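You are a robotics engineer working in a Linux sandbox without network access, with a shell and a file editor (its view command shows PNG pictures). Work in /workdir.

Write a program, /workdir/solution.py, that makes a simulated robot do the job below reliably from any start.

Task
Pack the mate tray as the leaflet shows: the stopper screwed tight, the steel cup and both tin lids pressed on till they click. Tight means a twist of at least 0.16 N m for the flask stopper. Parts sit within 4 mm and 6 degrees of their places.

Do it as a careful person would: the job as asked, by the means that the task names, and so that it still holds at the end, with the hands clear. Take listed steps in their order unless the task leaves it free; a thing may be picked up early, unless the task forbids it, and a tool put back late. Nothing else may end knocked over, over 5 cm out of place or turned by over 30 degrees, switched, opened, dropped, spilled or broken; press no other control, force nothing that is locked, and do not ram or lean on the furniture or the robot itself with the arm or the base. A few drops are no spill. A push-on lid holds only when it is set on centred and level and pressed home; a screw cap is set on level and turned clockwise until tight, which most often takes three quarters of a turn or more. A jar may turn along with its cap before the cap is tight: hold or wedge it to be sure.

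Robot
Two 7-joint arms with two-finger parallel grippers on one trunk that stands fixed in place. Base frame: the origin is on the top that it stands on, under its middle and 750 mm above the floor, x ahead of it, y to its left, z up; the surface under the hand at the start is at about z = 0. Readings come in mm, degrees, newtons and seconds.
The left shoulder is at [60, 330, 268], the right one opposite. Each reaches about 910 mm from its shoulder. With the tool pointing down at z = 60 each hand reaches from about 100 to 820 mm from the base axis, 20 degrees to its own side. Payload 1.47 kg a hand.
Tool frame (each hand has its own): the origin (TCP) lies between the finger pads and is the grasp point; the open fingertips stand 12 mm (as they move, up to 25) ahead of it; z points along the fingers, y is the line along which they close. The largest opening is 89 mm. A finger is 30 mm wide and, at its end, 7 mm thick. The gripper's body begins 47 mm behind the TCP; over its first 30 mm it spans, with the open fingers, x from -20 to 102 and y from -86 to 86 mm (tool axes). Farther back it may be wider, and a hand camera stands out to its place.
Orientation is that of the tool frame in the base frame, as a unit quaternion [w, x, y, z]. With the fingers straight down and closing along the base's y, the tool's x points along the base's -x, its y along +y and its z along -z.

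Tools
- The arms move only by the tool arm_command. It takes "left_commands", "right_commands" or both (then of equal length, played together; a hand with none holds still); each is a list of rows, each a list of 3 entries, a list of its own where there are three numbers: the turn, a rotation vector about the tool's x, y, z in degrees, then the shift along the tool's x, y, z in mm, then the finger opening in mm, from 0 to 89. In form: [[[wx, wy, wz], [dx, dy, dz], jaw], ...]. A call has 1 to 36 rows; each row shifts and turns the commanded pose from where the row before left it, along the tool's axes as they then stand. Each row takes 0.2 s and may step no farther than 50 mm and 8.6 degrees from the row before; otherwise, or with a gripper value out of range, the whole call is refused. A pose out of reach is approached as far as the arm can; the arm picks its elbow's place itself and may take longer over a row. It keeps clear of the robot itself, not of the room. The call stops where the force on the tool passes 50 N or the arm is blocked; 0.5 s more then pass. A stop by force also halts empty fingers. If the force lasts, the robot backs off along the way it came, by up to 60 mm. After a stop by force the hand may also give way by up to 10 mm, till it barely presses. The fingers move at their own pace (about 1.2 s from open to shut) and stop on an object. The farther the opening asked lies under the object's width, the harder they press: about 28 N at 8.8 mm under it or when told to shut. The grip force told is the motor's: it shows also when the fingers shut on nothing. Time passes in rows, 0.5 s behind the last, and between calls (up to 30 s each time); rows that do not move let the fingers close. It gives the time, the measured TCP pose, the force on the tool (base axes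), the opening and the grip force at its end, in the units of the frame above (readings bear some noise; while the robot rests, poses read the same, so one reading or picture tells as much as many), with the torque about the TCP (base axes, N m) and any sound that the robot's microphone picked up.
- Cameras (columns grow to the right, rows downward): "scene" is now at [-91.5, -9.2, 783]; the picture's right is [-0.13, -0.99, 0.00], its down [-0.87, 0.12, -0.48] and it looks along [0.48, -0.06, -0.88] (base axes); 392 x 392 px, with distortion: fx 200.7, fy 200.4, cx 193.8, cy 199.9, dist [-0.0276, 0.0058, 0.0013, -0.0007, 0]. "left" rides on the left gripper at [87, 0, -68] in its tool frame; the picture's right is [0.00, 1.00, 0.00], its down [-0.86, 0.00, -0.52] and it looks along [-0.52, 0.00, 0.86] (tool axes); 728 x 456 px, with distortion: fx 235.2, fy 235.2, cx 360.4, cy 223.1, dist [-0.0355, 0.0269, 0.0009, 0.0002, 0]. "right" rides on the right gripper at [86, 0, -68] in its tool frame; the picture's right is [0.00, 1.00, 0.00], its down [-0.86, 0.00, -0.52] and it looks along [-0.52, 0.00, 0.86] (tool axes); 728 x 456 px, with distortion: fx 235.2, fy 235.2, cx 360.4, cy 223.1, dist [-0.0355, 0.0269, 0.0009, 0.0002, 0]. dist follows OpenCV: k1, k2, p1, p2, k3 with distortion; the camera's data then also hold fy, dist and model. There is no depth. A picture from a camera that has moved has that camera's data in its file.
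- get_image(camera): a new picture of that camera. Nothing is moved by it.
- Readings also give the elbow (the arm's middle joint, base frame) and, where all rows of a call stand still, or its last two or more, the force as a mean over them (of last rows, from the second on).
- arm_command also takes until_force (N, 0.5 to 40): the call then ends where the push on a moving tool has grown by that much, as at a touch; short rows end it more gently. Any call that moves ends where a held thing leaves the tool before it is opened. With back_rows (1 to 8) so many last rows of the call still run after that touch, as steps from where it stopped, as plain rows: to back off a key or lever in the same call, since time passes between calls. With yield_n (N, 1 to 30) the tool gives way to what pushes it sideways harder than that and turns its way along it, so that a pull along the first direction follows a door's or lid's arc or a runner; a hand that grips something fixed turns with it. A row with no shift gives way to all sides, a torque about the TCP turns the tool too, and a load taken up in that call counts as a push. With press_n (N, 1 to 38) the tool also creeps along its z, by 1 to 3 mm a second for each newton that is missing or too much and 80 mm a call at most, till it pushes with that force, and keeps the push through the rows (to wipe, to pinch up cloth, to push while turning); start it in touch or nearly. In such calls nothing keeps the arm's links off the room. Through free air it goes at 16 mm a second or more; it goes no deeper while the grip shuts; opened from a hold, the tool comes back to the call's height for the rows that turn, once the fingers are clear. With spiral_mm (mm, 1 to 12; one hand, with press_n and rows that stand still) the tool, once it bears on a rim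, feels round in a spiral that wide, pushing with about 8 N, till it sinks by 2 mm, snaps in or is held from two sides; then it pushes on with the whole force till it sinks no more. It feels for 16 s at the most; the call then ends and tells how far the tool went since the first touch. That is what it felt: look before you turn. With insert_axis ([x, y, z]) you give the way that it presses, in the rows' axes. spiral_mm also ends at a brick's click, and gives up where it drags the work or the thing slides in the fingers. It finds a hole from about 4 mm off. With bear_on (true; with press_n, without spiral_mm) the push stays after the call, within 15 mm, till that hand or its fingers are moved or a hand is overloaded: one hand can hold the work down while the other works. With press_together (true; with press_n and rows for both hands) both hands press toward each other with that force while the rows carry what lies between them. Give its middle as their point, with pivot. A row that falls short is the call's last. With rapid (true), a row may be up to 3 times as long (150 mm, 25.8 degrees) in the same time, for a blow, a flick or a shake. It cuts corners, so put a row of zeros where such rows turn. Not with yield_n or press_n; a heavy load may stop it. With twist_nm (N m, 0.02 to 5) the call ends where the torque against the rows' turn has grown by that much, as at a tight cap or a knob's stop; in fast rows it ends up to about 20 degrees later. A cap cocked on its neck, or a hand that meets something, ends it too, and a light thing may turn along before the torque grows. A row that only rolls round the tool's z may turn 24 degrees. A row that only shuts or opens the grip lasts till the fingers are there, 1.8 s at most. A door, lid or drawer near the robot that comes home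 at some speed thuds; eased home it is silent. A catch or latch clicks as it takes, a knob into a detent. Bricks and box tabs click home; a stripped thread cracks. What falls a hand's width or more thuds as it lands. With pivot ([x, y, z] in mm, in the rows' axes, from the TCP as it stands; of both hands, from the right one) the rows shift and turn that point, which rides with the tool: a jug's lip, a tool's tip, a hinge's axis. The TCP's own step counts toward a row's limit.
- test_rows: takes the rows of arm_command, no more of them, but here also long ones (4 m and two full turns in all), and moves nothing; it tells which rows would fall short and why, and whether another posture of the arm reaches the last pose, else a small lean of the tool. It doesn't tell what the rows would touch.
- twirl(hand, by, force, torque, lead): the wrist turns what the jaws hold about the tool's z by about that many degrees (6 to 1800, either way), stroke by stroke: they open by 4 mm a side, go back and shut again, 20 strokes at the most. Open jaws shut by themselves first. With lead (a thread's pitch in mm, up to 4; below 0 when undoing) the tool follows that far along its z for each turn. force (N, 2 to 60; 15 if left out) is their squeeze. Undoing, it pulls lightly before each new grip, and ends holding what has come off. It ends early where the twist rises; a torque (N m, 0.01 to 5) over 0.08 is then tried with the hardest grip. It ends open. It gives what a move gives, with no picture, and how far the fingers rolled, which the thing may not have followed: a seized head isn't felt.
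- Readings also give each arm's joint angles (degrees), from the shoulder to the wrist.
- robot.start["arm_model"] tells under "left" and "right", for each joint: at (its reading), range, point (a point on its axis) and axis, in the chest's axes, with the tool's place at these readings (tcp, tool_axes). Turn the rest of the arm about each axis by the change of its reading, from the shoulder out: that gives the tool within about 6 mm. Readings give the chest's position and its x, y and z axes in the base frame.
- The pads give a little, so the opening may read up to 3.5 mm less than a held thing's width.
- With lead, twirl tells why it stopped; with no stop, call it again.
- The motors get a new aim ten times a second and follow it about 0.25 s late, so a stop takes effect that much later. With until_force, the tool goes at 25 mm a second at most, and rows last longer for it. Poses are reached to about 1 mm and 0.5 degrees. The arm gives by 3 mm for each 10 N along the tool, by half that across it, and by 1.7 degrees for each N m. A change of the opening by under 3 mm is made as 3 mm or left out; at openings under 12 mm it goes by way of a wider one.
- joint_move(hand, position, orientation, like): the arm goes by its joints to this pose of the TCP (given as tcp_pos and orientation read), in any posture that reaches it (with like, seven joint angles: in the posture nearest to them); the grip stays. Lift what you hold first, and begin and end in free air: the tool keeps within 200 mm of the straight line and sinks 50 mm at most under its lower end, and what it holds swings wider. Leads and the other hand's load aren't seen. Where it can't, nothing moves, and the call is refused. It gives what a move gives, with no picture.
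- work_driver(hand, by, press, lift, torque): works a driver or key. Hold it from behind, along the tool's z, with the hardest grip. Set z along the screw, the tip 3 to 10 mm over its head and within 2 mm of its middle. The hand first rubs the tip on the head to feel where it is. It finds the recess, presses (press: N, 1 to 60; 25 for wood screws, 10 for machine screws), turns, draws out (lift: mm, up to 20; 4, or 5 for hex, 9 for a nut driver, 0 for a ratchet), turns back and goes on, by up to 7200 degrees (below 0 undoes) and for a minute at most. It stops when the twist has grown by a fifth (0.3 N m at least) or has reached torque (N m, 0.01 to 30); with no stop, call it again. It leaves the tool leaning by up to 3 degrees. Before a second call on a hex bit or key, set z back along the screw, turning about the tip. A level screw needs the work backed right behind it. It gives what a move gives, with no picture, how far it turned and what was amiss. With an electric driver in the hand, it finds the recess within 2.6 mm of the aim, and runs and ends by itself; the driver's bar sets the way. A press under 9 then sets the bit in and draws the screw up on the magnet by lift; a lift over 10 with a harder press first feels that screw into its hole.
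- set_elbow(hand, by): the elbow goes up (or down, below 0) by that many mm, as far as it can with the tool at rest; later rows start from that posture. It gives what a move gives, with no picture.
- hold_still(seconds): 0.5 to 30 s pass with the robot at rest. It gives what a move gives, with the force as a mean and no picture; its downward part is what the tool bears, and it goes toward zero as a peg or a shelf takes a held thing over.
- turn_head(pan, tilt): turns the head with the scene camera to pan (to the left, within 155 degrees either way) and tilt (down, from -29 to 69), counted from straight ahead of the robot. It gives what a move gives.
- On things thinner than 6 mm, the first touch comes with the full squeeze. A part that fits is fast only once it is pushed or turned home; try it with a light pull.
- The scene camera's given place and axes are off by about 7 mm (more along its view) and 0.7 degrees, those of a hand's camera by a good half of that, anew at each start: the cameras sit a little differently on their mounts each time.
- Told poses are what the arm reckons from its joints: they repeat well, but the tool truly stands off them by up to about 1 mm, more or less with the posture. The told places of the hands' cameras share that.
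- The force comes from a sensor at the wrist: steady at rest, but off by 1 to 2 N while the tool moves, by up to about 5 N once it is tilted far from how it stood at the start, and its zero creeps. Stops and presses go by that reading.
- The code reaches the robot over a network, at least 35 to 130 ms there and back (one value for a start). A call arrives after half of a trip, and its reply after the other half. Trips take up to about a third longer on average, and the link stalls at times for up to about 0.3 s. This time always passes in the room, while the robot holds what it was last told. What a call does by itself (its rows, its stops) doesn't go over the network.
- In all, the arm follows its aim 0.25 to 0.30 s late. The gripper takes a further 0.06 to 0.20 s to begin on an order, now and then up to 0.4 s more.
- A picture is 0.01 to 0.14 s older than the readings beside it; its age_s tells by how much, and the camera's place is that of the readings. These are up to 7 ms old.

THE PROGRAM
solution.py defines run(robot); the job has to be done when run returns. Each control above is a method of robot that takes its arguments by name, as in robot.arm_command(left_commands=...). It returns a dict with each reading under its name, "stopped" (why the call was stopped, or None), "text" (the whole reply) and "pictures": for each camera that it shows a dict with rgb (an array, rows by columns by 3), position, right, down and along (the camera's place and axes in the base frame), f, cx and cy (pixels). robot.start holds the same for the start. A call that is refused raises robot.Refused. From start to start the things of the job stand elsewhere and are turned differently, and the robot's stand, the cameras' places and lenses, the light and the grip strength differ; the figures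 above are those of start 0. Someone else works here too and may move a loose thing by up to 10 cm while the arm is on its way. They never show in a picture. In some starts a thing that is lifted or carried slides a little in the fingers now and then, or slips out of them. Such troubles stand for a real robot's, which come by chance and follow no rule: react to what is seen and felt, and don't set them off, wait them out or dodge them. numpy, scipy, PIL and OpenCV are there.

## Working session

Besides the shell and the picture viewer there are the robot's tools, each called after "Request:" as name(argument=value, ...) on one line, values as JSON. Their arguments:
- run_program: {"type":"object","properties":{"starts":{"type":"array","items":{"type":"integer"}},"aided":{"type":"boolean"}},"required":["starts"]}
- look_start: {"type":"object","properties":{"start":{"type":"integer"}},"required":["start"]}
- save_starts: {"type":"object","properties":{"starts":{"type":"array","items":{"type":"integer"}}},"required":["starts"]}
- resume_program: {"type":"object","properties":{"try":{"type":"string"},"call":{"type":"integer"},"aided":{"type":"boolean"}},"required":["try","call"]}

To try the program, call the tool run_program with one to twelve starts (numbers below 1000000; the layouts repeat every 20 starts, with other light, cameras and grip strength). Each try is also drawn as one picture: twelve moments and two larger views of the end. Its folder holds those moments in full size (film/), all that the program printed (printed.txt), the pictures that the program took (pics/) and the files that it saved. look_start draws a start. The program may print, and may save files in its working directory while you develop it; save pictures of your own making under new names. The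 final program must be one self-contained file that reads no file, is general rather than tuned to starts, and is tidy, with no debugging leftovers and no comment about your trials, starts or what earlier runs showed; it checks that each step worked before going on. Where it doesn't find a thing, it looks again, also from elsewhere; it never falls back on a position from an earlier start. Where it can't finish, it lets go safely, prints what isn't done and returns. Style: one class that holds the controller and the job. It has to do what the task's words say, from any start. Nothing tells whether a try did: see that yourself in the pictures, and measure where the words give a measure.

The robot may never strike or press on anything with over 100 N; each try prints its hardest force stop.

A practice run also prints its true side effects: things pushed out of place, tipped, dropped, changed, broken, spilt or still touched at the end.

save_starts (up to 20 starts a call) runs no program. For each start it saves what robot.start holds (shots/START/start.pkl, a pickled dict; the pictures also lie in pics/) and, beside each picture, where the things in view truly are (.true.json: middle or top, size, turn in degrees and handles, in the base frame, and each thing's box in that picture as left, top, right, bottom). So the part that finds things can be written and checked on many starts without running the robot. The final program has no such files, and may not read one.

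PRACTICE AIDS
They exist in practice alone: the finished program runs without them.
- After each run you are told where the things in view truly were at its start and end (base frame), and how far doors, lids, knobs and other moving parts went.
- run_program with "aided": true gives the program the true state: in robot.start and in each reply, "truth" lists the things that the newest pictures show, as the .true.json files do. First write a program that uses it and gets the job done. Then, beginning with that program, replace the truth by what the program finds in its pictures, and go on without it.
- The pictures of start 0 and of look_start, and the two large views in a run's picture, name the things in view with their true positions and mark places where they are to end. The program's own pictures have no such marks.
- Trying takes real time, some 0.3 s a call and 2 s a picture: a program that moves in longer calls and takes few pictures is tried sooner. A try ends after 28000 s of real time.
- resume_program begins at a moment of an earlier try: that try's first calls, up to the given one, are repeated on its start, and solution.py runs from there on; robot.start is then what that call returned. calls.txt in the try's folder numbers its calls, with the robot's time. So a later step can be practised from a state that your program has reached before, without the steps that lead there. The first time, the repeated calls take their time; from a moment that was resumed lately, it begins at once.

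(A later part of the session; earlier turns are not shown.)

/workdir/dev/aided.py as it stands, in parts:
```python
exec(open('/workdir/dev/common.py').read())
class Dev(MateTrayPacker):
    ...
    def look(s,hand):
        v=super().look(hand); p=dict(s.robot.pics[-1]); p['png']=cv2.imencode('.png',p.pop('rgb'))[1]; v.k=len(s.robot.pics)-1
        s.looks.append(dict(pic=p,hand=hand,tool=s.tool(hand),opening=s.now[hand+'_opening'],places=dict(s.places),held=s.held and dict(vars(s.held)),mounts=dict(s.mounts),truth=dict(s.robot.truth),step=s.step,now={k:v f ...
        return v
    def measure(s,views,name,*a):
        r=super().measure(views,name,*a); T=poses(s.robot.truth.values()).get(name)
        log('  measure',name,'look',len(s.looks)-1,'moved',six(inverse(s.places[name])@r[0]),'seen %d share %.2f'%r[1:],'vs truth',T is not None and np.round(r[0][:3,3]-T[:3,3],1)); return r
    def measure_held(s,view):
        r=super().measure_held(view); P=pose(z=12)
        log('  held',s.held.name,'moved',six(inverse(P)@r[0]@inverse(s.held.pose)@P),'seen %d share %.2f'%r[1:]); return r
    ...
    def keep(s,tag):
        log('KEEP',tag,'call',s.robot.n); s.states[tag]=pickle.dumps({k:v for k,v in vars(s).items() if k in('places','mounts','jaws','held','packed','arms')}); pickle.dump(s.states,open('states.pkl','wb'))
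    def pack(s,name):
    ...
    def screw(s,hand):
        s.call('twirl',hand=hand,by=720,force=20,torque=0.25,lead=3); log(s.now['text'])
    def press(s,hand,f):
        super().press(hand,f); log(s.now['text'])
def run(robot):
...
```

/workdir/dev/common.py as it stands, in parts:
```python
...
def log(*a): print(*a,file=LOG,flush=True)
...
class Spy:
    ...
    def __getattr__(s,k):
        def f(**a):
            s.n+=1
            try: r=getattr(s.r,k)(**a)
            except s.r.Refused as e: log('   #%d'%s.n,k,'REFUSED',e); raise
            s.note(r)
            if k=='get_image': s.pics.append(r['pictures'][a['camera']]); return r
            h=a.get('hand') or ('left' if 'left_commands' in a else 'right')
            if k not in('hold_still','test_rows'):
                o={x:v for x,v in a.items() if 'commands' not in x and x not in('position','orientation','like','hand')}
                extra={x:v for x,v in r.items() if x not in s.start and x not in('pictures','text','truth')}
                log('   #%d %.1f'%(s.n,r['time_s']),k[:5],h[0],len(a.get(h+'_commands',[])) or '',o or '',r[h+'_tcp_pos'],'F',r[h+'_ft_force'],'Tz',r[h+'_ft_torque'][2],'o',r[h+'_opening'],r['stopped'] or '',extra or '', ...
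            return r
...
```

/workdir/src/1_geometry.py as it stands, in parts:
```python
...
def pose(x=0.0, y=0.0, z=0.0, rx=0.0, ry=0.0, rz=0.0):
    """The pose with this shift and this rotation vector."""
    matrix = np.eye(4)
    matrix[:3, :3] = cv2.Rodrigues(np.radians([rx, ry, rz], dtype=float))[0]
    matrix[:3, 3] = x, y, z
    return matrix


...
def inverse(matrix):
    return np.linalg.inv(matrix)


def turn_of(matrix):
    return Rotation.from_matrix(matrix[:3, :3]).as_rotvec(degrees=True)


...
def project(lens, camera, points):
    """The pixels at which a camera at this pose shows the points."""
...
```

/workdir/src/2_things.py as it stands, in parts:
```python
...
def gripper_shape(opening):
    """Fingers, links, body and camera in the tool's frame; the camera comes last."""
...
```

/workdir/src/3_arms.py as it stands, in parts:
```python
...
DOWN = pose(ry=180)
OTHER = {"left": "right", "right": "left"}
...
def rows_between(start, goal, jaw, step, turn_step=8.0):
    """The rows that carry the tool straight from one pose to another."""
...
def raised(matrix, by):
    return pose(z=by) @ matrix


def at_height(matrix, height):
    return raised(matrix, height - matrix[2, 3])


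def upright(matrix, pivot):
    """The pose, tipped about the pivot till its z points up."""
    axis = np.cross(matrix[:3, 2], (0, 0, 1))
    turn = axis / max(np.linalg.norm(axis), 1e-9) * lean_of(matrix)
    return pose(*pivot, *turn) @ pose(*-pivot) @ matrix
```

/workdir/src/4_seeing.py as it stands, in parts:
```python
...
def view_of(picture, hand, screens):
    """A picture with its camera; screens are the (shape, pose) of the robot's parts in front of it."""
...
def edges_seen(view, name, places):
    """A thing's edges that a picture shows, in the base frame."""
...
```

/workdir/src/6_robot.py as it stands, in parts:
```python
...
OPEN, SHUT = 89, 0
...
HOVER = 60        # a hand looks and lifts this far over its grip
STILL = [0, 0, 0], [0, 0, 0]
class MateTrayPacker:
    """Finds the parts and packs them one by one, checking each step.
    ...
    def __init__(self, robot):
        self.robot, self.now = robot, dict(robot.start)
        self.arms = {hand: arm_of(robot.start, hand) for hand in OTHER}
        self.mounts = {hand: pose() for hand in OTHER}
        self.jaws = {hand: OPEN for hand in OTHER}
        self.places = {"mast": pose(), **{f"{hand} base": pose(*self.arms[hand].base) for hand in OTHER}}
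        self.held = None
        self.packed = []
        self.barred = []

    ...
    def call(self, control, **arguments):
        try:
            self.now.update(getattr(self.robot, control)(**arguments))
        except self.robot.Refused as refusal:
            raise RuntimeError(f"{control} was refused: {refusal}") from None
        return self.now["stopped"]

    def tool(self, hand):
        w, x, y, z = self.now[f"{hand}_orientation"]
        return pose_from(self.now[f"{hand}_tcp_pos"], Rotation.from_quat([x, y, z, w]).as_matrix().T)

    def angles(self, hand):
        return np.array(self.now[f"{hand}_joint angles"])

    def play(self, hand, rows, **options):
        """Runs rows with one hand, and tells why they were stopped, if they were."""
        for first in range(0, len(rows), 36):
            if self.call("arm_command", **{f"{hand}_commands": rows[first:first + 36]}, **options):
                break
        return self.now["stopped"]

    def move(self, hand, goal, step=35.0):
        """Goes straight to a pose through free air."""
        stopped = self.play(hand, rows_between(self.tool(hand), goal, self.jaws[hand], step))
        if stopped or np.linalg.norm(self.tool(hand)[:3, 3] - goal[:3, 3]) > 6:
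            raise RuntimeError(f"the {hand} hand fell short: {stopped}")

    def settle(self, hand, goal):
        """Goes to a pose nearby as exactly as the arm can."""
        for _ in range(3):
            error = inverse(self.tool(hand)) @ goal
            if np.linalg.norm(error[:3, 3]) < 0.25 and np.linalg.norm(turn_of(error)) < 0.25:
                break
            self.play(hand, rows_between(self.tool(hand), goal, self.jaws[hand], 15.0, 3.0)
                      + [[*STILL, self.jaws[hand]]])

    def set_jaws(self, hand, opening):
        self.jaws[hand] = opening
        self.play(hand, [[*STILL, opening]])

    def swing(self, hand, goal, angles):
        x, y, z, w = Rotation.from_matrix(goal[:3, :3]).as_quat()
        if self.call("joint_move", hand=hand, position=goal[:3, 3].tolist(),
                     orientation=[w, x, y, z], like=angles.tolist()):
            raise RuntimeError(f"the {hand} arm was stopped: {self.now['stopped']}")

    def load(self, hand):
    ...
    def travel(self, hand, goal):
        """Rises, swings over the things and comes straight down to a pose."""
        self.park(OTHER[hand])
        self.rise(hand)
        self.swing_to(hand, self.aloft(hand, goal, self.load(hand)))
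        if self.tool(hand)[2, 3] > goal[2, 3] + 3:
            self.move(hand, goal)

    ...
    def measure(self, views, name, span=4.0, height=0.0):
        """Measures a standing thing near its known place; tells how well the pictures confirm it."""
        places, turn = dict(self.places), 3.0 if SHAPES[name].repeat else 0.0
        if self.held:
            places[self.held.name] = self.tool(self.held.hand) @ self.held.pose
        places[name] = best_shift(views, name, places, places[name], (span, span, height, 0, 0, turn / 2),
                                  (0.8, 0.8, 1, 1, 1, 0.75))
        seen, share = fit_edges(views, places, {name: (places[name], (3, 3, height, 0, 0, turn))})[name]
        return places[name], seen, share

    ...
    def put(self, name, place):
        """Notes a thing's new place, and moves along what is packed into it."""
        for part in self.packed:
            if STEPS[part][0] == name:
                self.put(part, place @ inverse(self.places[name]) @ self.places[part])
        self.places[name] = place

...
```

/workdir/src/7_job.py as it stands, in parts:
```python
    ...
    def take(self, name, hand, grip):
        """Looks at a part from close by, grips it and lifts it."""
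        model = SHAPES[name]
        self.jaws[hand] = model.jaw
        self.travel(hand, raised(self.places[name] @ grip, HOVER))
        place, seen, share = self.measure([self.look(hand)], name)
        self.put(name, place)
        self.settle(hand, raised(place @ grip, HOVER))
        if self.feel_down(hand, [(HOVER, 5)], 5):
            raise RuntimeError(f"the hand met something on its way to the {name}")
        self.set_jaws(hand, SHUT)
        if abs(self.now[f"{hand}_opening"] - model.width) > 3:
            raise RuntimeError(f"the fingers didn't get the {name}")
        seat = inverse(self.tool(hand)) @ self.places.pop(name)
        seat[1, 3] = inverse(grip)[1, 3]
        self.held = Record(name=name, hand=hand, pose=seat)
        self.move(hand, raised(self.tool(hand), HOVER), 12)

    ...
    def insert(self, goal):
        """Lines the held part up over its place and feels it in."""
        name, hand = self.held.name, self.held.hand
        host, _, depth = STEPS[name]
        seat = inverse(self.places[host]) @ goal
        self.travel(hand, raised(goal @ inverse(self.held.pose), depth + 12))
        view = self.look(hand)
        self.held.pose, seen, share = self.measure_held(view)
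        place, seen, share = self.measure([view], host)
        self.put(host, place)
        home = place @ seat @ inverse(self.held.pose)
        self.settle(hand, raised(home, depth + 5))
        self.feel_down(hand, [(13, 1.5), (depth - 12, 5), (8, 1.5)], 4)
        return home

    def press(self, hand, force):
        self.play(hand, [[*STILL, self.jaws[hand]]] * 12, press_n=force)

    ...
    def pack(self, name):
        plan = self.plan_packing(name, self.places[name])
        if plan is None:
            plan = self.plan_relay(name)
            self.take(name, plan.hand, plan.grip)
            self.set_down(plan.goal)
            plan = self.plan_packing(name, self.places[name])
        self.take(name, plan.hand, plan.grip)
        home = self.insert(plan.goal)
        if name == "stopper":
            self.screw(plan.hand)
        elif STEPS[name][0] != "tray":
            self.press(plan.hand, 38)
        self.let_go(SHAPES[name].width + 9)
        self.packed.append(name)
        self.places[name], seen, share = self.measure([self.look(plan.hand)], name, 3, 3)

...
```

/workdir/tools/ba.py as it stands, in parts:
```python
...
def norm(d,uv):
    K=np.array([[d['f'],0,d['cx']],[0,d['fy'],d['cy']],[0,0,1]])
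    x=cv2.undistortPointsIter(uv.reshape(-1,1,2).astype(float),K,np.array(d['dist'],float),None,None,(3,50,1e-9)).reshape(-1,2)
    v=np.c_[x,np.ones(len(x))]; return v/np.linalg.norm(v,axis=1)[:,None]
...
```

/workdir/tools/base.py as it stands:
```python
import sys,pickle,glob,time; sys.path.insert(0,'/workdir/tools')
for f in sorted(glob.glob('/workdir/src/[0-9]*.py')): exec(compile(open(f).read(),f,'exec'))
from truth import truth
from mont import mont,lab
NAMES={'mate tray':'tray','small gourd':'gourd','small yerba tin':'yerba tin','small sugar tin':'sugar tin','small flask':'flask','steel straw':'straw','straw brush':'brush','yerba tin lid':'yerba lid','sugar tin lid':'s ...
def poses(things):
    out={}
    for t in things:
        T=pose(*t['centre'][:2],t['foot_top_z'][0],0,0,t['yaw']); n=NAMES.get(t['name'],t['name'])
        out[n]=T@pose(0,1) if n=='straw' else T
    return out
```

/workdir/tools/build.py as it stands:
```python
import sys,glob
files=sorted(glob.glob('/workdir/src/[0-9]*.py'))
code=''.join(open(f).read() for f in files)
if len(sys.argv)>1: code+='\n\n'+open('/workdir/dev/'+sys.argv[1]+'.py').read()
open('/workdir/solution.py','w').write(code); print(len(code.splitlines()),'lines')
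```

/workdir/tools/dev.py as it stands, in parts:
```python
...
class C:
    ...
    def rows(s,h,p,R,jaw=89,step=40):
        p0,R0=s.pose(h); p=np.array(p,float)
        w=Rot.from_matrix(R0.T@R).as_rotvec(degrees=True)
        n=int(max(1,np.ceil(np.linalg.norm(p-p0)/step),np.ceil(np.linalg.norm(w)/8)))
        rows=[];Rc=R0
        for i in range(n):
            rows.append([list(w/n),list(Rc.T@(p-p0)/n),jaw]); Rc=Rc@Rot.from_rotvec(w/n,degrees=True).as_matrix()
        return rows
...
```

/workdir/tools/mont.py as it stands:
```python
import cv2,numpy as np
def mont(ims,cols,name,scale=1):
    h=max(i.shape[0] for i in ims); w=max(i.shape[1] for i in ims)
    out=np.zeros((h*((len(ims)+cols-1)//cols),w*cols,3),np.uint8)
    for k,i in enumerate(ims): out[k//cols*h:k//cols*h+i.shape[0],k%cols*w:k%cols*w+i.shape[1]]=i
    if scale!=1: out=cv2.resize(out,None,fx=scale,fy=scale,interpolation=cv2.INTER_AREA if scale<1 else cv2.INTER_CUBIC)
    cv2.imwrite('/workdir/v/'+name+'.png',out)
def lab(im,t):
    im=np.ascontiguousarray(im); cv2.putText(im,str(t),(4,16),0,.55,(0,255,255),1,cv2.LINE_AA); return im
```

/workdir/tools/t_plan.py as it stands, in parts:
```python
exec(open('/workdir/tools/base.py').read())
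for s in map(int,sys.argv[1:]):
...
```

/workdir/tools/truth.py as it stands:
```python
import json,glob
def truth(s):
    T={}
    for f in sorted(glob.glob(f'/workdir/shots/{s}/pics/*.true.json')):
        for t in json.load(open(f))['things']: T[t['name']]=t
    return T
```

```bash
cd /workdir; d=$(ls -d runs/*_start0 | tail -1); cut -c1-260 $d/log.txt | grep -v " joint " | head -150
```

```text
   #1 0.8 arm_c l 1  [367.8, 135.4, 335.4] F [-0.2, 0.2, 0.2] Tz 0.0 o 88.9  {"left joints allow a turn about the tool's z of": [40.0, -360.0]} 
   #2 2.0 arm_c r 3  [427.7, -175.8, 335.4] F [0.2, 0.1, 0.1] Tz 0.0 o 88.9  {"right joints allow a turn about the tool's z of": [330.0, -80.0]} 
missing []
{'left': [2.0, -0.1, -4.0, -0.2, -0.1, -0.3], 'right': [1.9, 0.5, -5.1, -0.2, -0.1, -0.1]}
{'tray': ([0.7, -0.7], 0.82), 'pale divider': ([0.5, -0.2], 0.61), 'blue divider': ([1.0, 0.1], 0.69), 'gourd': ([0.5, 0.1], 0.67), 'yerba tin': ([0.9, -0.7], 0.57), 'sugar tin': ([1.2, -2.0], 0.53), 'flask': ([0.9, 0.6], 0.77), 'straw': ([0.9, -0.4], 0.62), '
== pale divider 80.3
KEEP pale divider call 53
   #58 100.4 arm_c r 4  [167.3, 141.0, 119.5] F [-0.1, 0.4, -0.2] Tz 0.0 o 21.7  {"right joints allow a turn about the tool's z of": [200.0, -160.0]} 
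  measure pale divider look 14 moved [0.4, -0.1, 0.0, 0.0, -0.0, 0.0] seen 158 share 0.90 vs truth [ 0.4 -0.6 -0. ]
   #61 102.6 arm_c r 2  [168.5, 141.2, 118.7] F [-0.1, 0.1, -0.1] Tz 0.0 o 21.7  {"right joints allow a turn about the tool's z of": [200.0, -160.0]} 
   #62 103.6 arm_c r 2  [168.3, 139.6, 119.2] F [0.0, 0.2, 0.1] Tz 0.0 o 21.7  {"right joints allow a turn about the tool's z of": [190.0, -160.0]} 
   #63 104.6 arm_c r 2  [168.4, 140.8, 119.3] F [-0.1, 0.1, 0.1] Tz 0.0 o 21.7  {"right joints allow a turn about the tool's z of": [190.0, -160.0]} 
   #64 107.5 arm_c r 12 {'until_force': 5} [168.5, 140.6, 58.4] F [-0.4, 0.4, 0.0] Tz 0.01 o 21.7  {"right joints allow a turn about the tool's z of": [220.0, -200.0]} 
   #65 108.9 arm_c r 1  [169.0, 140.6, 58.3] F [0.0, 0.0, 0.2] Tz 0.01 o 4.2  {'left_mean force': [0.1, 0.09, 0.15], 'right_mean force': [-0.07, 0.2, 0.14], "right joints allow a turn about the tool's z of": [220.0, -200.0]} 
   #66 110.5 arm_c r 5  [168.0, 140.8, 118.7] F [-0.2, 0.0, 0.0] Tz 0.0 o 4.2  {"right joints allow a turn about the tool's z of": [190.0, -160.0]} 
   #67 112.7 arm_c r 4  [168.9, 140.1, 251.9] F [0.1, 0.2, 0.0] Tz 0.0 o 4.2  {"right joints allow a turn about the tool's z of": [190.0, -150.0]} 
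   #69 116.5 arm_c r 5  [221.7, -46.5, 108.4] F [-0.3, 0.4, -0.1] Tz 0.0 o 4.2  {"right joints allow a turn about the tool's z of": [250.0, -190.0]} 
  held pale divider moved [0.4, 0.3, -1.2, 1.1, -0.2, 0.3] seen 92 share 0.75
  measure tray look 15 moved [-0.0, -0.1, 0.0, 0.0, -0.0, 0.2] seen 306 share 0.56 vs truth [ 0.6 -0.6 -0. ]
   #72 119.4 arm_c r 2  [221.0, -48.1, 98.8] F [-0.1, 0.2, 0.0] Tz 0.0 o 4.2  {"right joints allow a turn about the tool's z of": [250.0, -160.0]} 
   #73 120.4 arm_c r 2  [221.1, -46.6, 100.5] F [-0.4, 0.0, 0.0] Tz 0.0 o 4.2  {"right joints allow a turn about the tool's z of": [250.0, -160.0]} 
   #74 121.4 arm_c r 2  [221.5, -46.8, 100.2] F [-0.3, 0.3, -0.3] Tz 0.01 o 4.2  {"right joints allow a turn about the tool's z of": [250.0, -160.0]} 
   #75 123.0 arm_c r 21 {'until_force': 4} [222.1, -46.5, 96.4] F [-0.2, 0.1, 0.3] Tz 0.01 o 4.2 stopped in row 5 (right hand): the force on the tool changed by as much as was asked; the commanded pose now lies on the row's line, as far along as the tool got {
  short by [0.5, 1.8, -39.3, -0.4, -0.2, 0.2]
KEEP in pale divider call 75
   #76 124.5 arm_c r 1  [222.1, -46.5, 96.4] F [-0.2, 0.1, 0.0] Tz 0.0 o 12.9  {'left_mean force': [0.17, 0.03, 0.21], 'right_mean force': [-0.18, 0.0, 0.06], "right joints allow a turn about the tool's z of": [250.0, -160.0]} 
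   #77 125.9 arm_c r 4  [221.7, -47.1, 157.0] F [-0.2, 0.1, 0.2] Tz 0.0 o 12.9  {"right joints allow a turn about the tool's z of": [250.0, -200.0]} 
  measure pale divider look 16 moved [0.2, -3.3, -4.1, -0.0, -0.0, -0.6] seen 205 share 0.80 vs truth [-1.2  2.6 34.3]
== blue divider 126.9
KEEP blue divider call 79
   #80 128.4 arm_c r 2  [222.0, -47.2, 225.2] F [-0.2, 0.4, -0.3] Tz 0.0 o 22.0  {"right joints allow a turn about the tool's z of": [250.0, -210.0]} 
   #82 131.3 arm_c r 4  [205.6, 167.7, 120.1] F [0.1, 0.2, 0.1] Tz 0.01 o 22.0  {"right joints allow a turn about the tool's z of": [230.0, -160.0]} 
  measure blue divider look 17 moved [0.3, 0.9, 0.0, -0.0, -0.0, -0.2] seen 161 share 0.94 vs truth [ 0.9 -1.1  0. ]
   #85 133.5 arm_c r 2  [205.7, 168.5, 118.9] F [-0.2, 0.3, 0.2] Tz 0.01 o 22.0  {"right joints allow a turn about the tool's z of": [230.0, -160.0]} 
   #86 134.5 arm_c r 2  [206.5, 167.2, 118.9] F [-0.1, 0.4, 0.1] Tz 0.01 o 22.0  {"right joints allow a turn about the tool's z of": [230.0, -160.0]} 
   #87 135.5 arm_c r 2  [206.5, 168.4, 118.9] F [0.0, 0.4, 0.0] Tz 0.0 o 22.0  {"right joints allow a turn about the tool's z of": [230.0, -160.0]} 
   #88 138.4 arm_c r 12 {'until_force': 5} [206.2, 168.3, 58.7] F [-0.1, 0.2, 0.1] Tz 0.01 o 22.0  {"right joints allow a turn about the tool's z of": [230.0, -190.0]} 
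   #89 139.8 arm_c r 1  [206.2, 168.4, 58.8] F [-0.1, 0.2, 0.1] Tz 0.01 o 4.2  {'left_mean force': [0.22, 0.02, 0.1], 'right_mean force': [-0.02, 0.23, 0.14], "right joints allow a turn about the tool's z of": [230.0, -190.0]} 
   #90 141.4 arm_c r 5  [206.9, 167.5, 119.3] F [-0.2, 0.5, 0.2] Tz 0.01 o 4.2  {"right joints allow a turn about the tool's z of": [230.0, -160.0]} 
   #91 142.8 arm_c r 4  [207.0, 167.4, 252.2] F [-0.1, -0.1, -0.3] Tz 0.0 o 4.2  {"right joints allow a turn about the tool's z of": [200.0, -150.0]} 
   #93 146.6 arm_c r 4  [246.6, -45.9, 121.6] F [-0.9, -0.8, 10.5] Tz 0.03 o 4.2  {"right joints allow a turn about the tool's z of": [120.0, -280.0]} 
  held blue divider moved [-1.2, -0.0, -0.5, 0.0, 0.5, -0.0] seen 68 share 0.07
  measure tray look 18 moved [1.8, -0.7, 0.0, 0.0, 0.0, -0.2] seen 275 share 0.92 vs truth [-0.2 -2.3 -0. ]
   #96 148.8 arm_c r 2  [246.9, -48.4, 114.8] F [-1.9, 0.3, 9.4] Tz 0.02 o 4.2  {"right joints allow a turn about the tool's z of": [120.0, -280.0]} 
   #97 149.8 arm_c r 2  [246.0, -48.3, 110.1] F [-1.5, 2.1, 10.0] Tz -0.05 o 4.2  {"right joints allow a turn about the tool's z of": [120.0, -280.0]} 
   #98 150.8 arm_c r 2  [246.0, -49.4, 109.1] F [-2.3, 5.1, 8.8] Tz -0.14 o 4.2  {"right joints allow a turn about the tool's z of": [120.0, -280.0]} 
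   #99 153.1 arm_c r 22 {'until_force': 4} [244.8, -49.9, 99.3] F [0.1, 0.4, 0.0] Tz 0.0 o 4.2 stopped in row 9 (right hand): the force on the tool changed by as much as was asked; the commanded pose now lies on the row's line, as far along as the tool got {"r
  short by [-1.1, -0.0, -41.0, 0.2, -0.2, 0.1]
KEEP in blue divider call 99
   #100 154.3 arm_c r 1  [244.8, -50.0, 99.2] F [0.1, 0.3, 0.1] Tz 0.0 o 12.9  {'left_mean force': [0.13, 0.04, 0.17], 'right_mean force': [0.13, 0.25, 0.1], "right joints allow a turn about the tool's z of": [120.0, -280.0]} 
   #101 155.8 arm_c r 4  [244.6, -49.7, 159.8] F [0.0, 0.4, 0.0] Tz 0.0 o 12.9  {"right joints allow a turn about the tool's z of": [160.0, -280.0]} 
  measure blue divider look 19 moved [-2.3, 2.2, -0.7, 0.0, 0.0, -2.2] seen 178 share 0.31 vs truth [  7.9 -25.3  39.4]
== gourd 156.9
KEEP gourd call 103
Traceback (most recent call last):
  File "solution.py", line 1007, in run
    try: d.run()
         ~~~~~^^
  File "solution.py", line 966, in run
    self.pack(name)
    ~~~~~~~~~^^^^^^
  File "solution.py", line 997, in pack
    s.step=name; log('==',name,s.now['time_s']); s.keep(name); super().pack(name)
                                                               ~~~~~~~~~~~~^^^^^^
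  File "solution.py", line 949, in pack
    plan = self.plan_relay(name)
  File "solution.py", line 881, in plan_relay
    raise RuntimeError(f"neither hand can fetch the {name}")
RuntimeError: neither hand can fetch the gourd
```

```bash
cd /workdir && python - <<'E'
p='dev/common.py'; s=open(p).read()
s=s.replace("and x not in('pictures','text','truth')}","and x not in('pictures','text','truth') and 'allow' not in x and 'mean' not in x}").replace("r['stopped'] or ''","(r['stopped'] or '').split(';')[0].replace('the force on the tool changed by as much as was asked','touch')")
open(p,'w').write(s)
E
cat > dev/fine.py <<'E'
exec(open('/workdir/dev/common.py').read())
def run(robot):
    m=MateTrayPacker(robot); h='right'
    for k in OTHER: m.move(k,at_height(m.tool(k),335))
    G=pose(300,-60,200,0,0,-94)@DOWN; m.travel(h,G)
    def show(t): log('%-10s'%t,'%.1f'%m.now['time_s'],np.round(m.tool(h)[:3,3]-G[:3,3],1),np.round(turn_of(m.tool(h)@inverse(G)),1),m.now[h+'_joint angles'])
    def row(d,n=1,z=0,**k):
        m.play(h,[[[0,0,0],(G[:3,:3].T@d).tolist(),89]]*n+[[*STILL,89]]*z,**k)
    show('arrive')
    for i in range(3): m.call('hold_still',seconds=0.5); show('hold')
    for i in range(3): row((0,0,0)); show('zero')
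    for ax in (0,1):
        for sg in (1,-1):
            for i in range(5): row(np.eye(3)[ax]*.5*sg); show('%s%+d'%('xy'[ax],sg))
    for i in range(4): row((0,0,-1.5),3); show('down')
    for i in range(3): row((0,0,-1.5),3,until_force=4); show('downF')
    for i in range(2): row((0,0,-1.5),3,5); show('down+5z')
    for d in ((0,0,0),(1,0,0),(1,1,0),(0,1,0),(0,0,0),(0,0,-10)):
        T=pose(*d)@G; m.swing(h,T,m.angles(h)); show('jm%d,%d,%d'%d)
    row((0,0,-1.5),3); show('down'); row((0,0,-1.5),3); show('down')
    log(m.now['text'])
E
python tools/build.py fine
```

```text
995 lines
```

Request:
run_program(starts=[0], aided=true)

```text
start 0: the program ran to its end; ended at 52 s after 49 calls; force stops 0; side effects: none; picture: runs/009_start0/film.png
truly, at the start (base frame, mm): mate tray middle [220.0, -62.0, 22.0], turned -94.0 degrees; pale divider middle [168.0, 141.0, 29.0], turned -84.0 degrees; blue divider middle [207.0, 145.0, 29.0], turned -84.0 degrees; small gourd middle [236.0, 299.0, 38.0], turned 117.0 degrees; small yerba tin middle [472.0, -152.0, 44.0], turned 26.0 degrees; small sugar tin middle [408.0, -495.0, 44.0], turned -64.0 degrees; small flask middle [417.0, 255.0, 76.0], turned 68.0 degrees; steel straw middle [360.0, -200.0, 86.0], turned -95.0 degrees; straw brush middle [356.0, -253.0, 70.0], turned -95.0 degrees; yerba tin lid middle [467.0, -324.0, 14.0], turned -89.0 degrees; sugar tin lid middle [247.0, -249.0, 14.0], turned -30.0 degrees; flask stopper middle [388.0, 130.0, 14.0], turned 39.0 degrees; steel cup middle [443.0, 5.0, 18.0], turned -22.0 degrees; drilled block middle [358.0, -227.0, 20.0], turned -95.0 degrees; leaflet middle [639.0, -50.0, 133.0], turned -90.0 degrees; divider stand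 middle [188.0, 143.0, 9.0], turned -84.0 degrees
truly, at the end (base frame, mm): mate tray middle [220.0, -62.0, 22.0], turned -94.0 degrees; pale divider middle [168.0, 141.0, 29.0], turned -84.0 degrees; blue divider middle [207.0, 145.0, 29.0], turned -84.0 degrees; small gourd middle [236.0, 299.0, 38.0], turned 117.0 degrees; small yerba tin middle [472.0, -152.0, 44.0], turned 26.0 degrees; small sugar tin middle [408.0, -495.0, 44.0], turned -64.0 degrees; small flask middle [417.0, 255.0, 76.0], turned 68.0 degrees; steel straw middle [360.0, -200.0, 86.0], turned -95.0 degrees; straw brush middle [356.0, -253.0, 70.0], turned -95.0 degrees; yerba tin lid middle [467.0, -324.0, 14.0], turned -89.0 degrees; sugar tin lid middle [247.0, -249.0, 14.0], turned -30.0 degrees; flask stopper middle [388.0, 130.0, 14.0], turned 39.0 degrees; steel cup middle [443.0, 5.0, 18.0], turned -22.0 degrees; drilled block middle [358.0, -227.0, 20.0], turned -95.0 degrees; divider stand middle [188.0, 143.0, 9.0], turned -84.0 degrees; leaflet middle [639.0, -50.0, 133.0], turned -90.0 degrees
```

```bash
cd /workdir; d=$(ls -d runs/*_start0 | tail -1); cut -c1-700 $d/log.txt
```

```text
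arrive     11.0 [-0.3 -0.1 -0.1] [0.1 0.1 0. ] [48.8, -19.2, -0.4, 141.1, 0.0, 58.1, -37.6]
hold       12.1 [-0.3  0.   0.2] [ 0.2 -0.   0. ] [48.8, -19.3, -0.4, 141.2, 0.0, 58.0, -37.6]
hold       13.1 [-0.3  0.   0.2] [ 0.2 -0.   0. ] [48.8, -19.3, -0.4, 141.2, 0.0, 58.0, -37.6]
hold       14.2 [-0.3  0.   0.2] [ 0.2 -0.   0. ] [48.8, -19.3, -0.4, 141.2, 0.0, 58.0, -37.6]
zero       15.0 [-0.3  0.   0.2] [ 0.2 -0.   0. ] [48.8, -19.3, -0.4, 141.2, 0.0, 58.0, -37.6]
zero       15.8 [-0.3  0.   0.2] [ 0.2 -0.   0. ] [48.8, -19.3, -0.4, 141.2, 0.0, 58.0, -37.6]
zero       16.6 [-0.3  0.   0.2] [ 0.2 -0.   0. ] [48.8, -19.3, -0.4, 141.2, 0.0, 58.0, -37.6]
x+1        17.3 [ 0.6 -0.3  0.3] [ 0.2 -0.   0.1] [48.7, -19.2, -0.5, 141.1, 0.0, 58.0, -37.8]
x+1        18.1 [ 0.7 -0.3  0.3] [ 0.2 -0.   0. ] [48.7, -19.2, -0.5, 141.1, 0.0, 58.0, -37.8]
x+1        18.9 [ 1.7 -0.4  0.3] [ 0.2 -0.   0. ] [48.7, -19.1, -0.6, 141.0, -0.1, 58.0, -37.9]
x+1        19.7 [ 1.6 -0.3  0.2] [ 0.2 -0.   0. ] [48.7, -19.1, -0.6, 141.0, -0.1, 58.0, -37.9]
x+1        20.5 [ 2.5 -0.3  0.2] [ 0.2 -0.   0.1] [48.6, -19.0, -0.6, 140.9, -0.1, 57.9, -38.0]
x-1        21.3 [ 1.4 -0.2  0.2] [ 0.2 -0.   0.1] [48.7, -19.1, -0.5, 141.0, -0.1, 58.0, -37.9]
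x-1        22.1 [ 1.6 -0.3  0.2] [ 0.2 -0.   0. ] [48.7, -19.1, -0.6, 141.0, -0.1, 58.0, -37.9]
x-1        22.8 [0.7 0.  0.2] [ 0.2 -0.   0.1] [48.7, -19.2, -0.5, 141.1, 0.0, 58.0, -37.8]
x-1        23.6 [0.9 0.  0.3] [ 0.2 -0.   0. ] [48.7, -19.2, -0.5, 141.1, 0.0, 58.0, -37.8]
x-1        24.4 [-0.5  0.   0.2] [ 0.2 -0.   0.1] [48.8, -19.3, -0.4, 141.2, 0.0, 58.0, -37.7]
y+1        25.2 [-0.3  0.   0.3] [ 0.2 -0.   0. ] [48.7, -19.3, -0.4, 141.2, 0.0, 58.0, -37.7]
y+1        25.9 [-0.4  1.1  0.1] [ 0.2 -0.   0.1] [48.8, -19.1, -0.3, 141.0, 0.0, 58.0, -37.6]
y+1        26.7 [-0.4  0.9  0. ] [ 0.2 -0.   0. ] [48.8, -19.1, -0.3, 141.0, 0.0, 58.0, -37.6]
y+1        27.5 [0.1 2.3 0. ] [ 0.2 -0.   0.1] [48.8, -18.9, -0.3, 140.9, 0.0, 57.9, -37.5]
y+1        28.3 [ 0.1  2.2 -0.1] [ 0.2 -0.   0. ] [48.8, -19.0, -0.3, 140.9, 0.0, 57.9, -37.5]
y-1        29.1 [ 0.1  2.2 -0.1] [ 0.2 -0.   0. ] [48.8, -19.0, -0.3, 140.9, 0.0, 57.9, -37.5]
y-1        29.9 [ 0.1  2.2 -0.1] [ 0.2 -0.   0. ] [48.8, -19.0, -0.3, 140.9, 0.0, 57.9, -37.5]
y-1        30.6 [-0.3  1.2 -0.1] [ 0.2 -0.   0. ] [48.8, -19.1, -0.3, 141.1, 0.0, 57.9, -37.6]
y-1        31.4 [-0.3  1.3  0. ] [ 0.2 -0.   0. ] [48.8, -19.1, -0.3, 141.0, 0.0, 57.9, -37.6]
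y-1        32.3 [-0.5 -0.1  0. ] [ 0.2 -0.   0. ] [48.7, -19.3, -0.4, 141.2, 0.0, 58.0, -37.7]
down       33.5 [-0.4 -0.2 -4.5] [ 0.2 -0.   0.1] [48.7, -19.0, -0.3, 141.7, 0.0, 57.1, -37.7]
down       34.6 [-0.6  0.  -8.9] [ 0.2 -0.   0. ] [48.7, -18.6, -0.3, 142.2, 0.0, 56.3, -37.7]
down       35.8 [ -0.4   0.2 -13.1] [ 0.2 -0.   0. ] [48.7, -18.3, -0.3, 142.6, 0.0, 55.5, -37.7]
down       37.0 [ -0.8   0.  -18.2] [0.1 0.1 0. ] [48.6, -17.9, -0.3, 143.1, 0.1, 54.7, -37.7]
downF      38.2 [ -0.5   0.1 -22.7] [ 0.2 -0.   0. ] [48.6, -17.5, -0.3, 143.6, 0.1, 53.8, -37.7]
downF      39.4 [ -0.3   0.1 -27.1] [0.1 0.1 0.1] [48.6, -17.0, -0.2, 144.0, 0.1, 53.0, -37.7]
downF      40.5 [ -0.3   0.1 -31.3] [ 0.2 -0.   0.1] [48.6, -16.6, -0.2, 144.4, 0.1, 52.1, -37.7]
down+5z    42.7 [ -0.3   0.2 -35.6] [ 0.2 -0.   0. ] [48.5, -16.2, -0.2, 144.8, 0.1, 51.3, -37.7]
down+5z    44.9 [ -0.2   0.5 -40.4] [ 0.2 -0.   0.1] [48.5, -15.7, -0.2, 145.2, 0.1, 50.3, -37.8]
jm0,0,0    45.8 [-0.2  0.  -0.2] [ 0.3 -0.   0. ] [48.3, -19.4, 0.0, 141.3, 0.2, 57.8, -37.8]
jm1,0,0    46.6 [1.3 0.1 0. ] [ 0.2 -0.   0. ] [48.2, -19.1, 0.0, 141.1, 0.1, 57.9, -38.0]
jm1,1,0    47.4 [1.2 1.  0. ] [ 0.2 -0.   0.1] [48.2, -18.9, 0.0, 140.9, 0.2, 57.9, -37.9]
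jm0,1,0    48.2 [ 0.2  1.2 -0.2] [ 0.2 -0.   0.1] [48.3, -19.0, 0.1, 141.0, 0.2, 57.9, -37.8]
jm0,0,0    49.0 [ 0.1  0.1 -0.3] [ 0.2 -0.   0. ] [48.2, -19.2, 0.0, 141.2, 0.2, 57.9, -37.8]
jm0,0,-10  49.8 [  0.2   0.  -10.1] [0.2 0.1 0. ] [48.2, -18.4, 0.1, 142.2, 0.2, 56.1, -37.9]
down       51.0 [  0.3   0.2 -14.9] [ 0.2 -0.   0. ] [48.2, -18.0, 0.1, 142.7, 0.2, 55.2, -37.9]
down       52.2 [  0.   -0.2 -19.5] [ 0.2 -0.   0. ] [48.1, -17.7, 0.1, 143.2, 0.2, 54.4, -37.9]
time_s: 52.2
left_tcp_pos: [-192.5, 690.5, 335.4]
left_orientation: [-0.002, 0.463, 0.887, 0.0]
left_ft_force: [-0.5, -0.3, 0.3]
left_ft_torque: [0.05, -0.07, 0.0]
left_opening: 88.9
left_gripper_force: 0.1
left_joint angles: [-120.9, -7.7, -3.7, 107.8, -0.6, 79.8, 0.4]
left_elbow: [51.1, 338.9, 565.0]
right_tcp_pos: [300.0, -60.2, 180.5]
right_orientation: [-0.001, 0.731, 0.682, 0.001]
right_ft_force: [-0.2, -0.2, 0.0]
right_ft_torque: [0.03, -0.03, 0.0]
right_opening: 88.9
right_gripper_force: 0.1
right_joint angles: [48.1, -17.7, 0.1, 143.2, 0.2, 54.4, -37.9]
right_elbow: [33.8, -359.0, 562.9]
right joints allow a turn about the tool's z of: [260.0, -190.0]
chest position: [-0.1, -0.0, 268.0]
chest axes: [[1.0, 0.0, 0.0], [0.0, 1.0, 0.0], [0.0, 0.0, 1.0]]
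head pan, tilt: [-7.6, 61.3]
```

```bash
cd /workdir && cat > tools/show.py <<'E'
exec(open('/workdir/tools/base.py').read())
def load(run): return pickle.load(open(f'/workdir/runs/{run}/looks.pkl','rb'))
def view(L):
    p=dict(L['pic']); p['rgb']=cv2.imdecode(p['png'],1)
    v=view_of(p,L['hand'],[(gripper_shape(round(L['opening'])).solids[:-1],L['tool'])]); v.camera=v.told@L['mounts'][L['hand']]; v.rgb=p['rgb']; return v
def state(L):
    m=MateTrayPacker.__new__(MateTrayPacker); m.places=dict(L['places']); m.held=L['held'] and Record(**L['held']); m.now=L['now']; m.mounts=L['mounts']; m.packed=[]; return m
def draw(v,places,names,k=3,crop=None):
    im=cv2.resize(v.rgb[...,::-1].copy(),None,fx=k,fy=k,interpolation=cv2.INTER_CUBIC); U=[]
    for i,n in enumerate(names):
        E=edges_seen(v,n,places); uv=project(v.lens,v.camera,E[:,:3])*k+(k-1)/2; U.append(uv)
        for u,w in uv: cv2.circle(im,(int(u*16),int(w*16)),12,[(0,255,255),(255,0,255),(0,255,0)][i%3],-1,cv2.LINE_AA,4)
    if crop: x0,y0,x1,y1=crop; im=im[y0*k:y1*k,x0*k:x1*k]
    return im
E
cat > /tmp/x.py <<'E'
exec(open('/workdir/tools/show.py').read())
Ls=load('008_start0'); ims=[]
for k,n in ((14,'pale divider'),(15,'tray')):
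    L=Ls[k]; v=view(L); m=state(L); names=[n]
    if m.held: m.held.pose=m.measure_held(v)[0]; names.append(m.held.name)
    m.places[n]=m.measure([v],n)[0]
    if m.held: m.places[m.held.name]=L['tool']@m.held.pose
    ims.append(draw(v,m.places,names,3,(220,50,500,400)))
mont(ims,2,'a')
E
python /tmp/x.py
```

```text
Traceback (most recent call last):
  File "/tmp/x.py", line 1, in <module>
    exec(open('/workdir/tools/show.py').read())
    ~~~~^^^^^^^^^^^^^^^^^^^^^^^^^^^^^^^^^^^^^^^
  File "<string>", line 1, in <module>
  File "<string>", line 2, in <module>
  File "/workdir/src/7_job.py", line 4
    def feel_down(self, hand, stages, force):
IndentationError: unexpected indent
```

View /workdir/v/a.png

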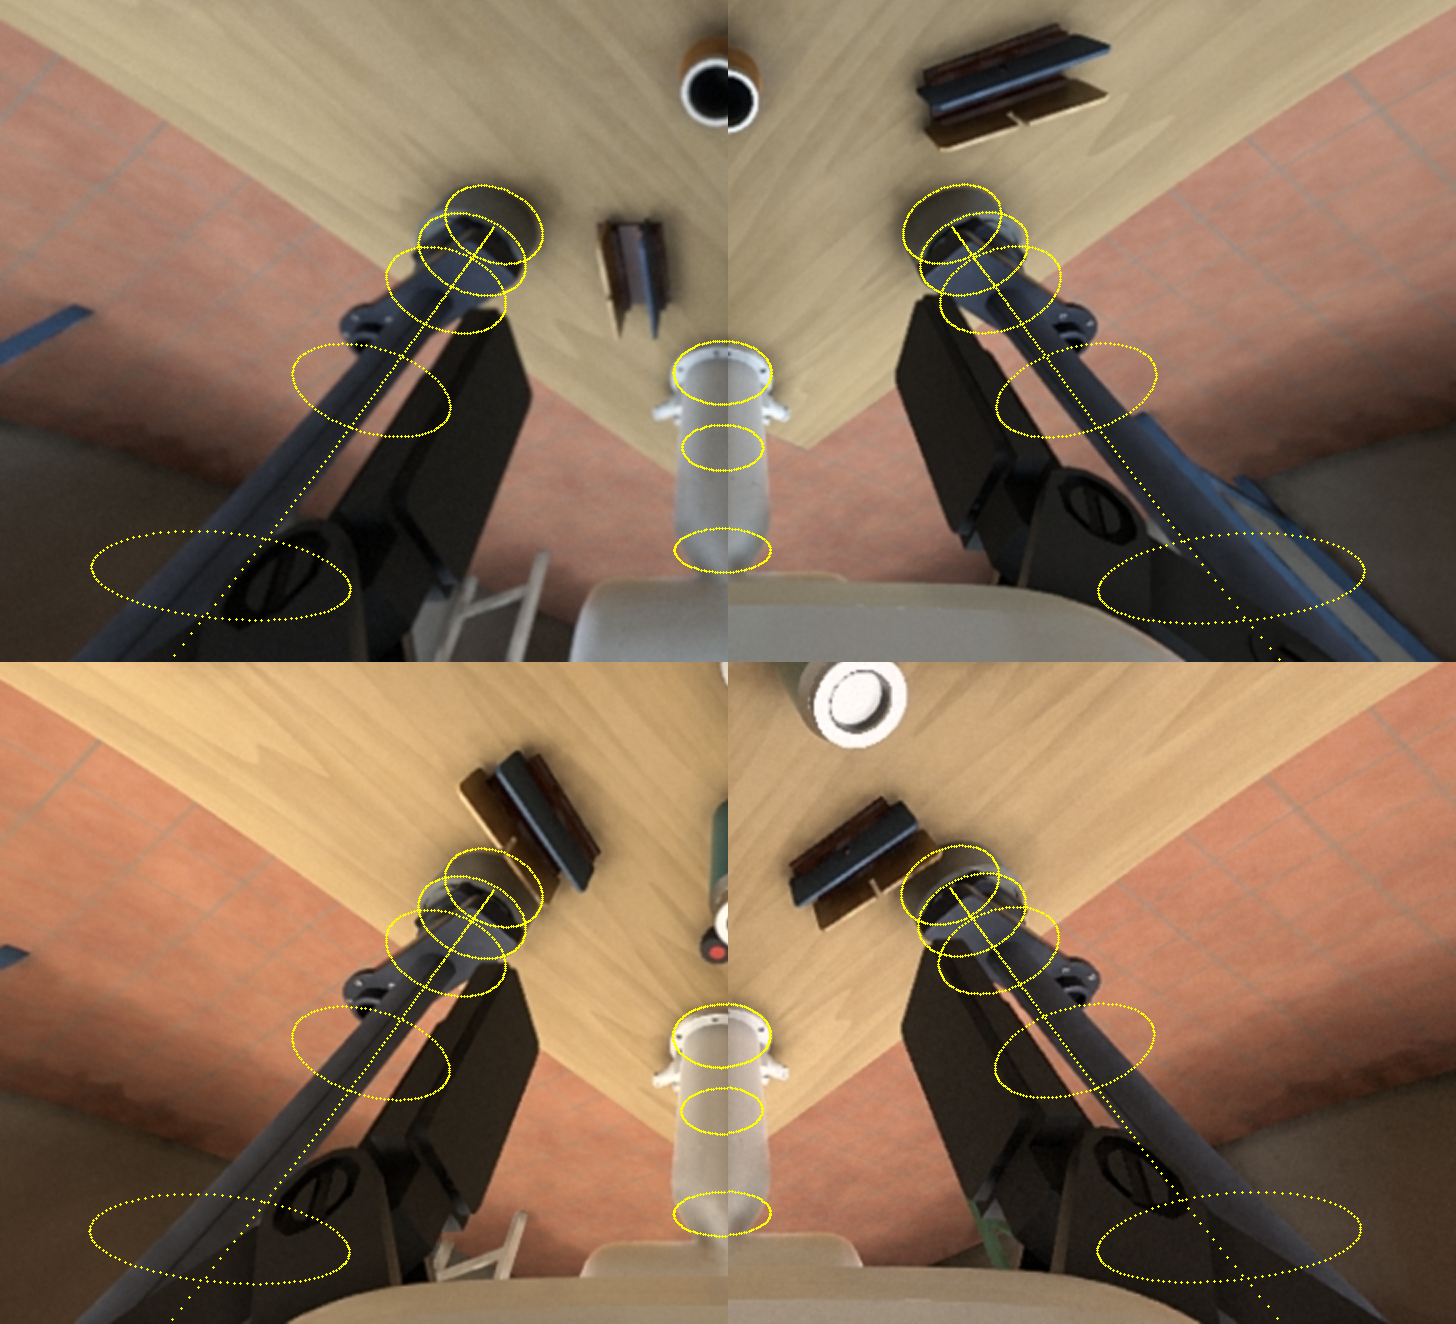

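```bash
cd /workdir && python - <<'E'
p='tools/base.py'; s=open(p).read()
s=s.replace("for f in sorted(glob.glob('/workdir/src/[0-9]*.py')): exec(compile(open(f).read(),f,'exec'))","open('/tmp/all.py','w').write(''.join(open(f).read() for f in sorted(glob.glob('/workdir/src/[0-9]*.py')))); exec(compile(''.join(open(f).read() for f in sorted(glob.glob('/workdir/src/[0-9]*.py'))),'/tmp/all.py','exec'))")
open(p,'w').write(s)
E
rm v/a.png; python /tmp/x.py
```

```text
(no output)
```

View /workdir/v/a.png

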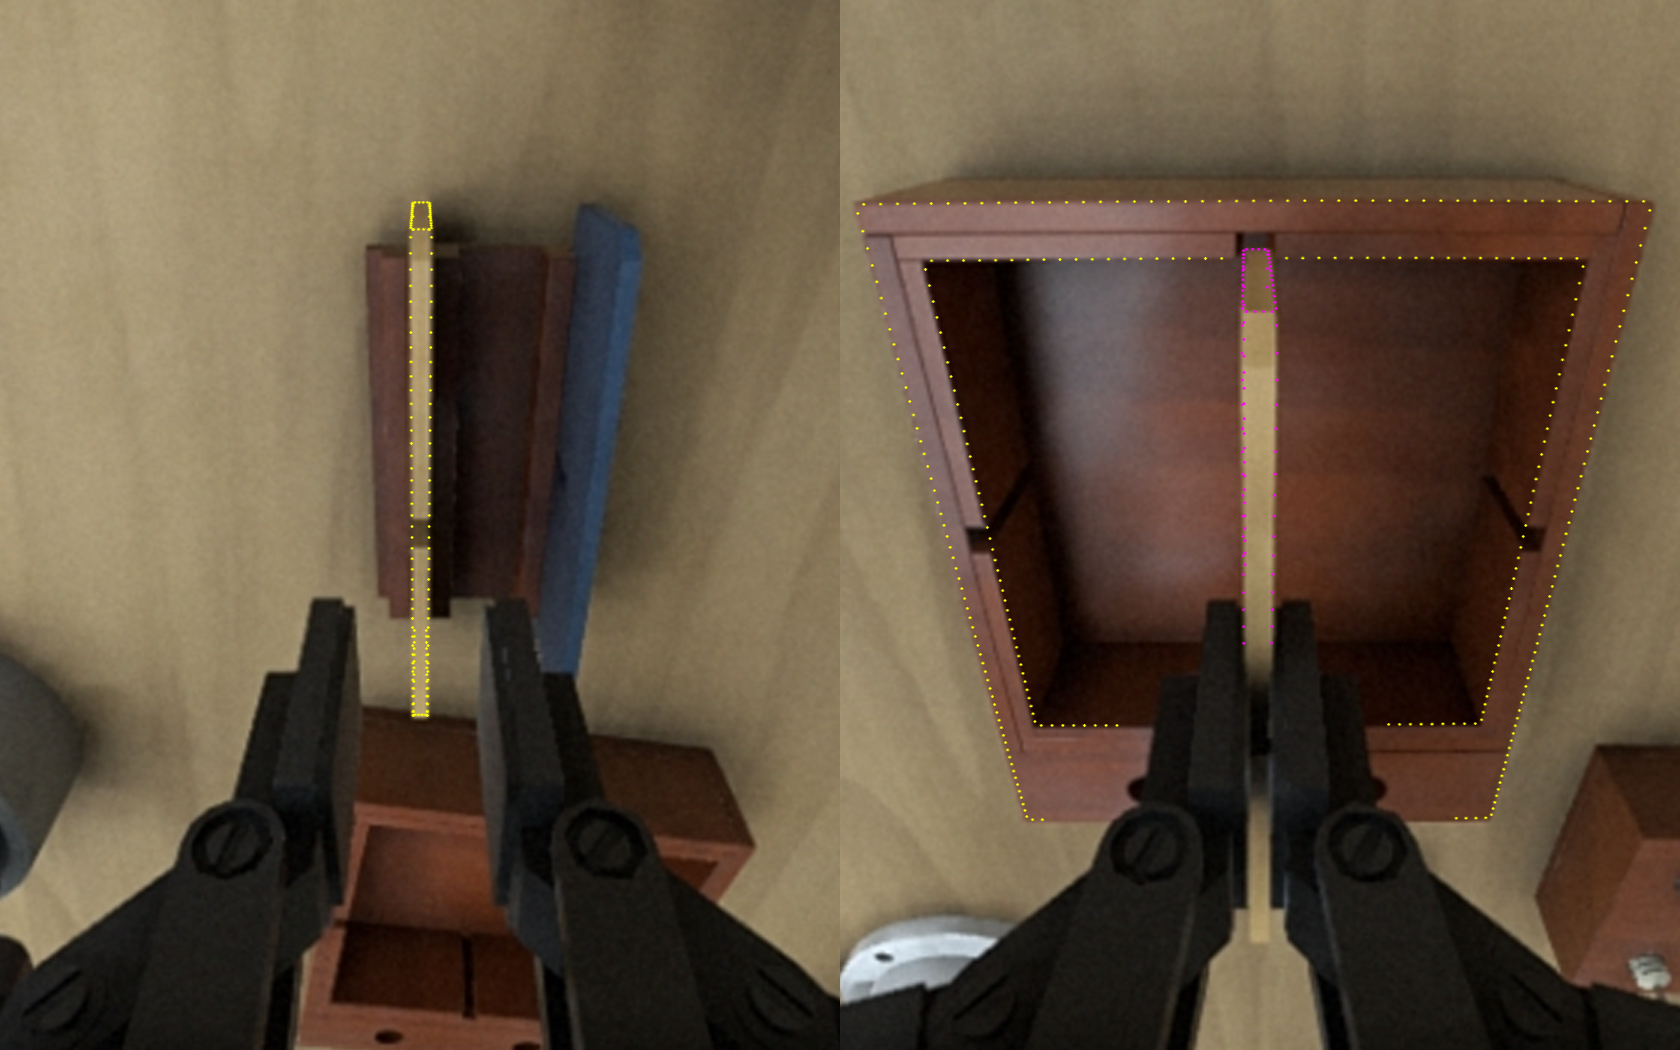

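```bash
cd /workdir && python - <<'E'
p='src/6_robot.py'; s=open(p).read()
a=s.index("    def play("); b=s.index("    def set_jaws(")
s=s[:a]+'''    def play(self, hand, rows, **options):
        """Runs rows with one hand, and tells why they were stopped, if they were."""
        for first in range(0, len(rows), 36):
            if self.call("arm_command", **{f"{hand}_commands": rows[first:first + 36]}, **options):
                break
        for turn, shift, _ in rows:
            self.aims[hand] = self.aims[hand] @ pose(*shift, *turn)
        if self.now["stopped"] or "press_n" in options:
            self.aims[hand] = self.tool(hand)
        return self.now["stopped"]

    def move(self, hand, goal, step=35.0):
        """Goes straight to a pose through free air."""
        stopped = self.play(hand, rows_between(self.aims[hand], goal, self.jaws[hand], step))
        if stopped or np.linalg.norm(self.tool(hand)[:3, 3] - goal[:3, 3]) > 6:
            self.aims[hand] = self.tool(hand)
            raise RuntimeError(f"the {hand} hand fell short: {stopped}")

    def settle(self, hand, goal):
        """Goes to a pose nearby as exactly as the arm can."""
        self.swing(hand, goal, self.angles(hand))

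'''+s[b:]
s=s.replace('''            raise RuntimeError(f"the {hand} arm was stopped: {self.now['stopped']}")
''','''            self.aims[hand] = self.tool(hand)
            raise RuntimeError(f"the {hand} arm was stopped: {self.now['stopped']}")
        self.aims[hand] = goal
''')
s=s.replace("        self.jaws = {","        self.aims = {hand: self.tool(hand) for hand in OTHER}\n        self.jaws = {")
s=s.replace("(places[name], (3, 3, height, 0, 0, turn))","(places[name], (3, 3, max(height, 0.7), 0.25, 0.25, turn))")
open(p,'w').write(s)
p='src/7_job.py'; s=open(p).read()
s=s.replace("self.move(hand, raised(self.tool(hand), HOVER)","self.move(hand, raised(self.aims[hand], HOVER)")
s=s.replace('''        self.put(name, place)
        self.settle(''','''        place = at_height(upright(place, place[:3, 3]), self.places[name][2, 3])
        self.put(name, place)
        self.settle(''')
s=s.replace("self.put(host, place)","self.put(host, at_height(upright(place, place[:3, 3]), self.places[host][2, 3]))")
s=s.replace("        self.places[name], seen, share = self.measure([self.look(plan.hand)], name, 3, 3)","        place, seen, share = self.measure([self.look(plan.hand)], name, 3, 3)\n        self.places[name] = upright(place, place[:3, 3])")
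s=s.replace('''(8, 1.5)], 4)
        return home''','''(8, 1.5)], 4)
        if self.tool(hand)[2, 3] > home[2, 3] + 3 and host == "tray":
            self.play(hand, [[*STILL, SHUT]] * 4, press_n=10, spiral_mm=3,
                      insert_axis=(self.tool(hand)[:3, :3].T @ (0, 0, -1)).tolist())
        return home''')
open(p,'w').write(s)
p='dev/aided.py'; s=open(p).read()
s=s.replace("s.call('twirl',hand=hand,by=720,force=20,torque=0.25,lead=3); log(s.now['text'])","s.call('twirl',hand=hand,by=720,force=20,torque=0.25,lead=3); s.aims[hand]=s.tool(hand)").replace("super().press(hand,f); log(s.now['text'])","super().press(hand,f)").replace("'packed','arms')","'packed','arms','aims')")
open(p,'w').write(s)
E
python tools/build.py aided
```

```text
1018 lines
```

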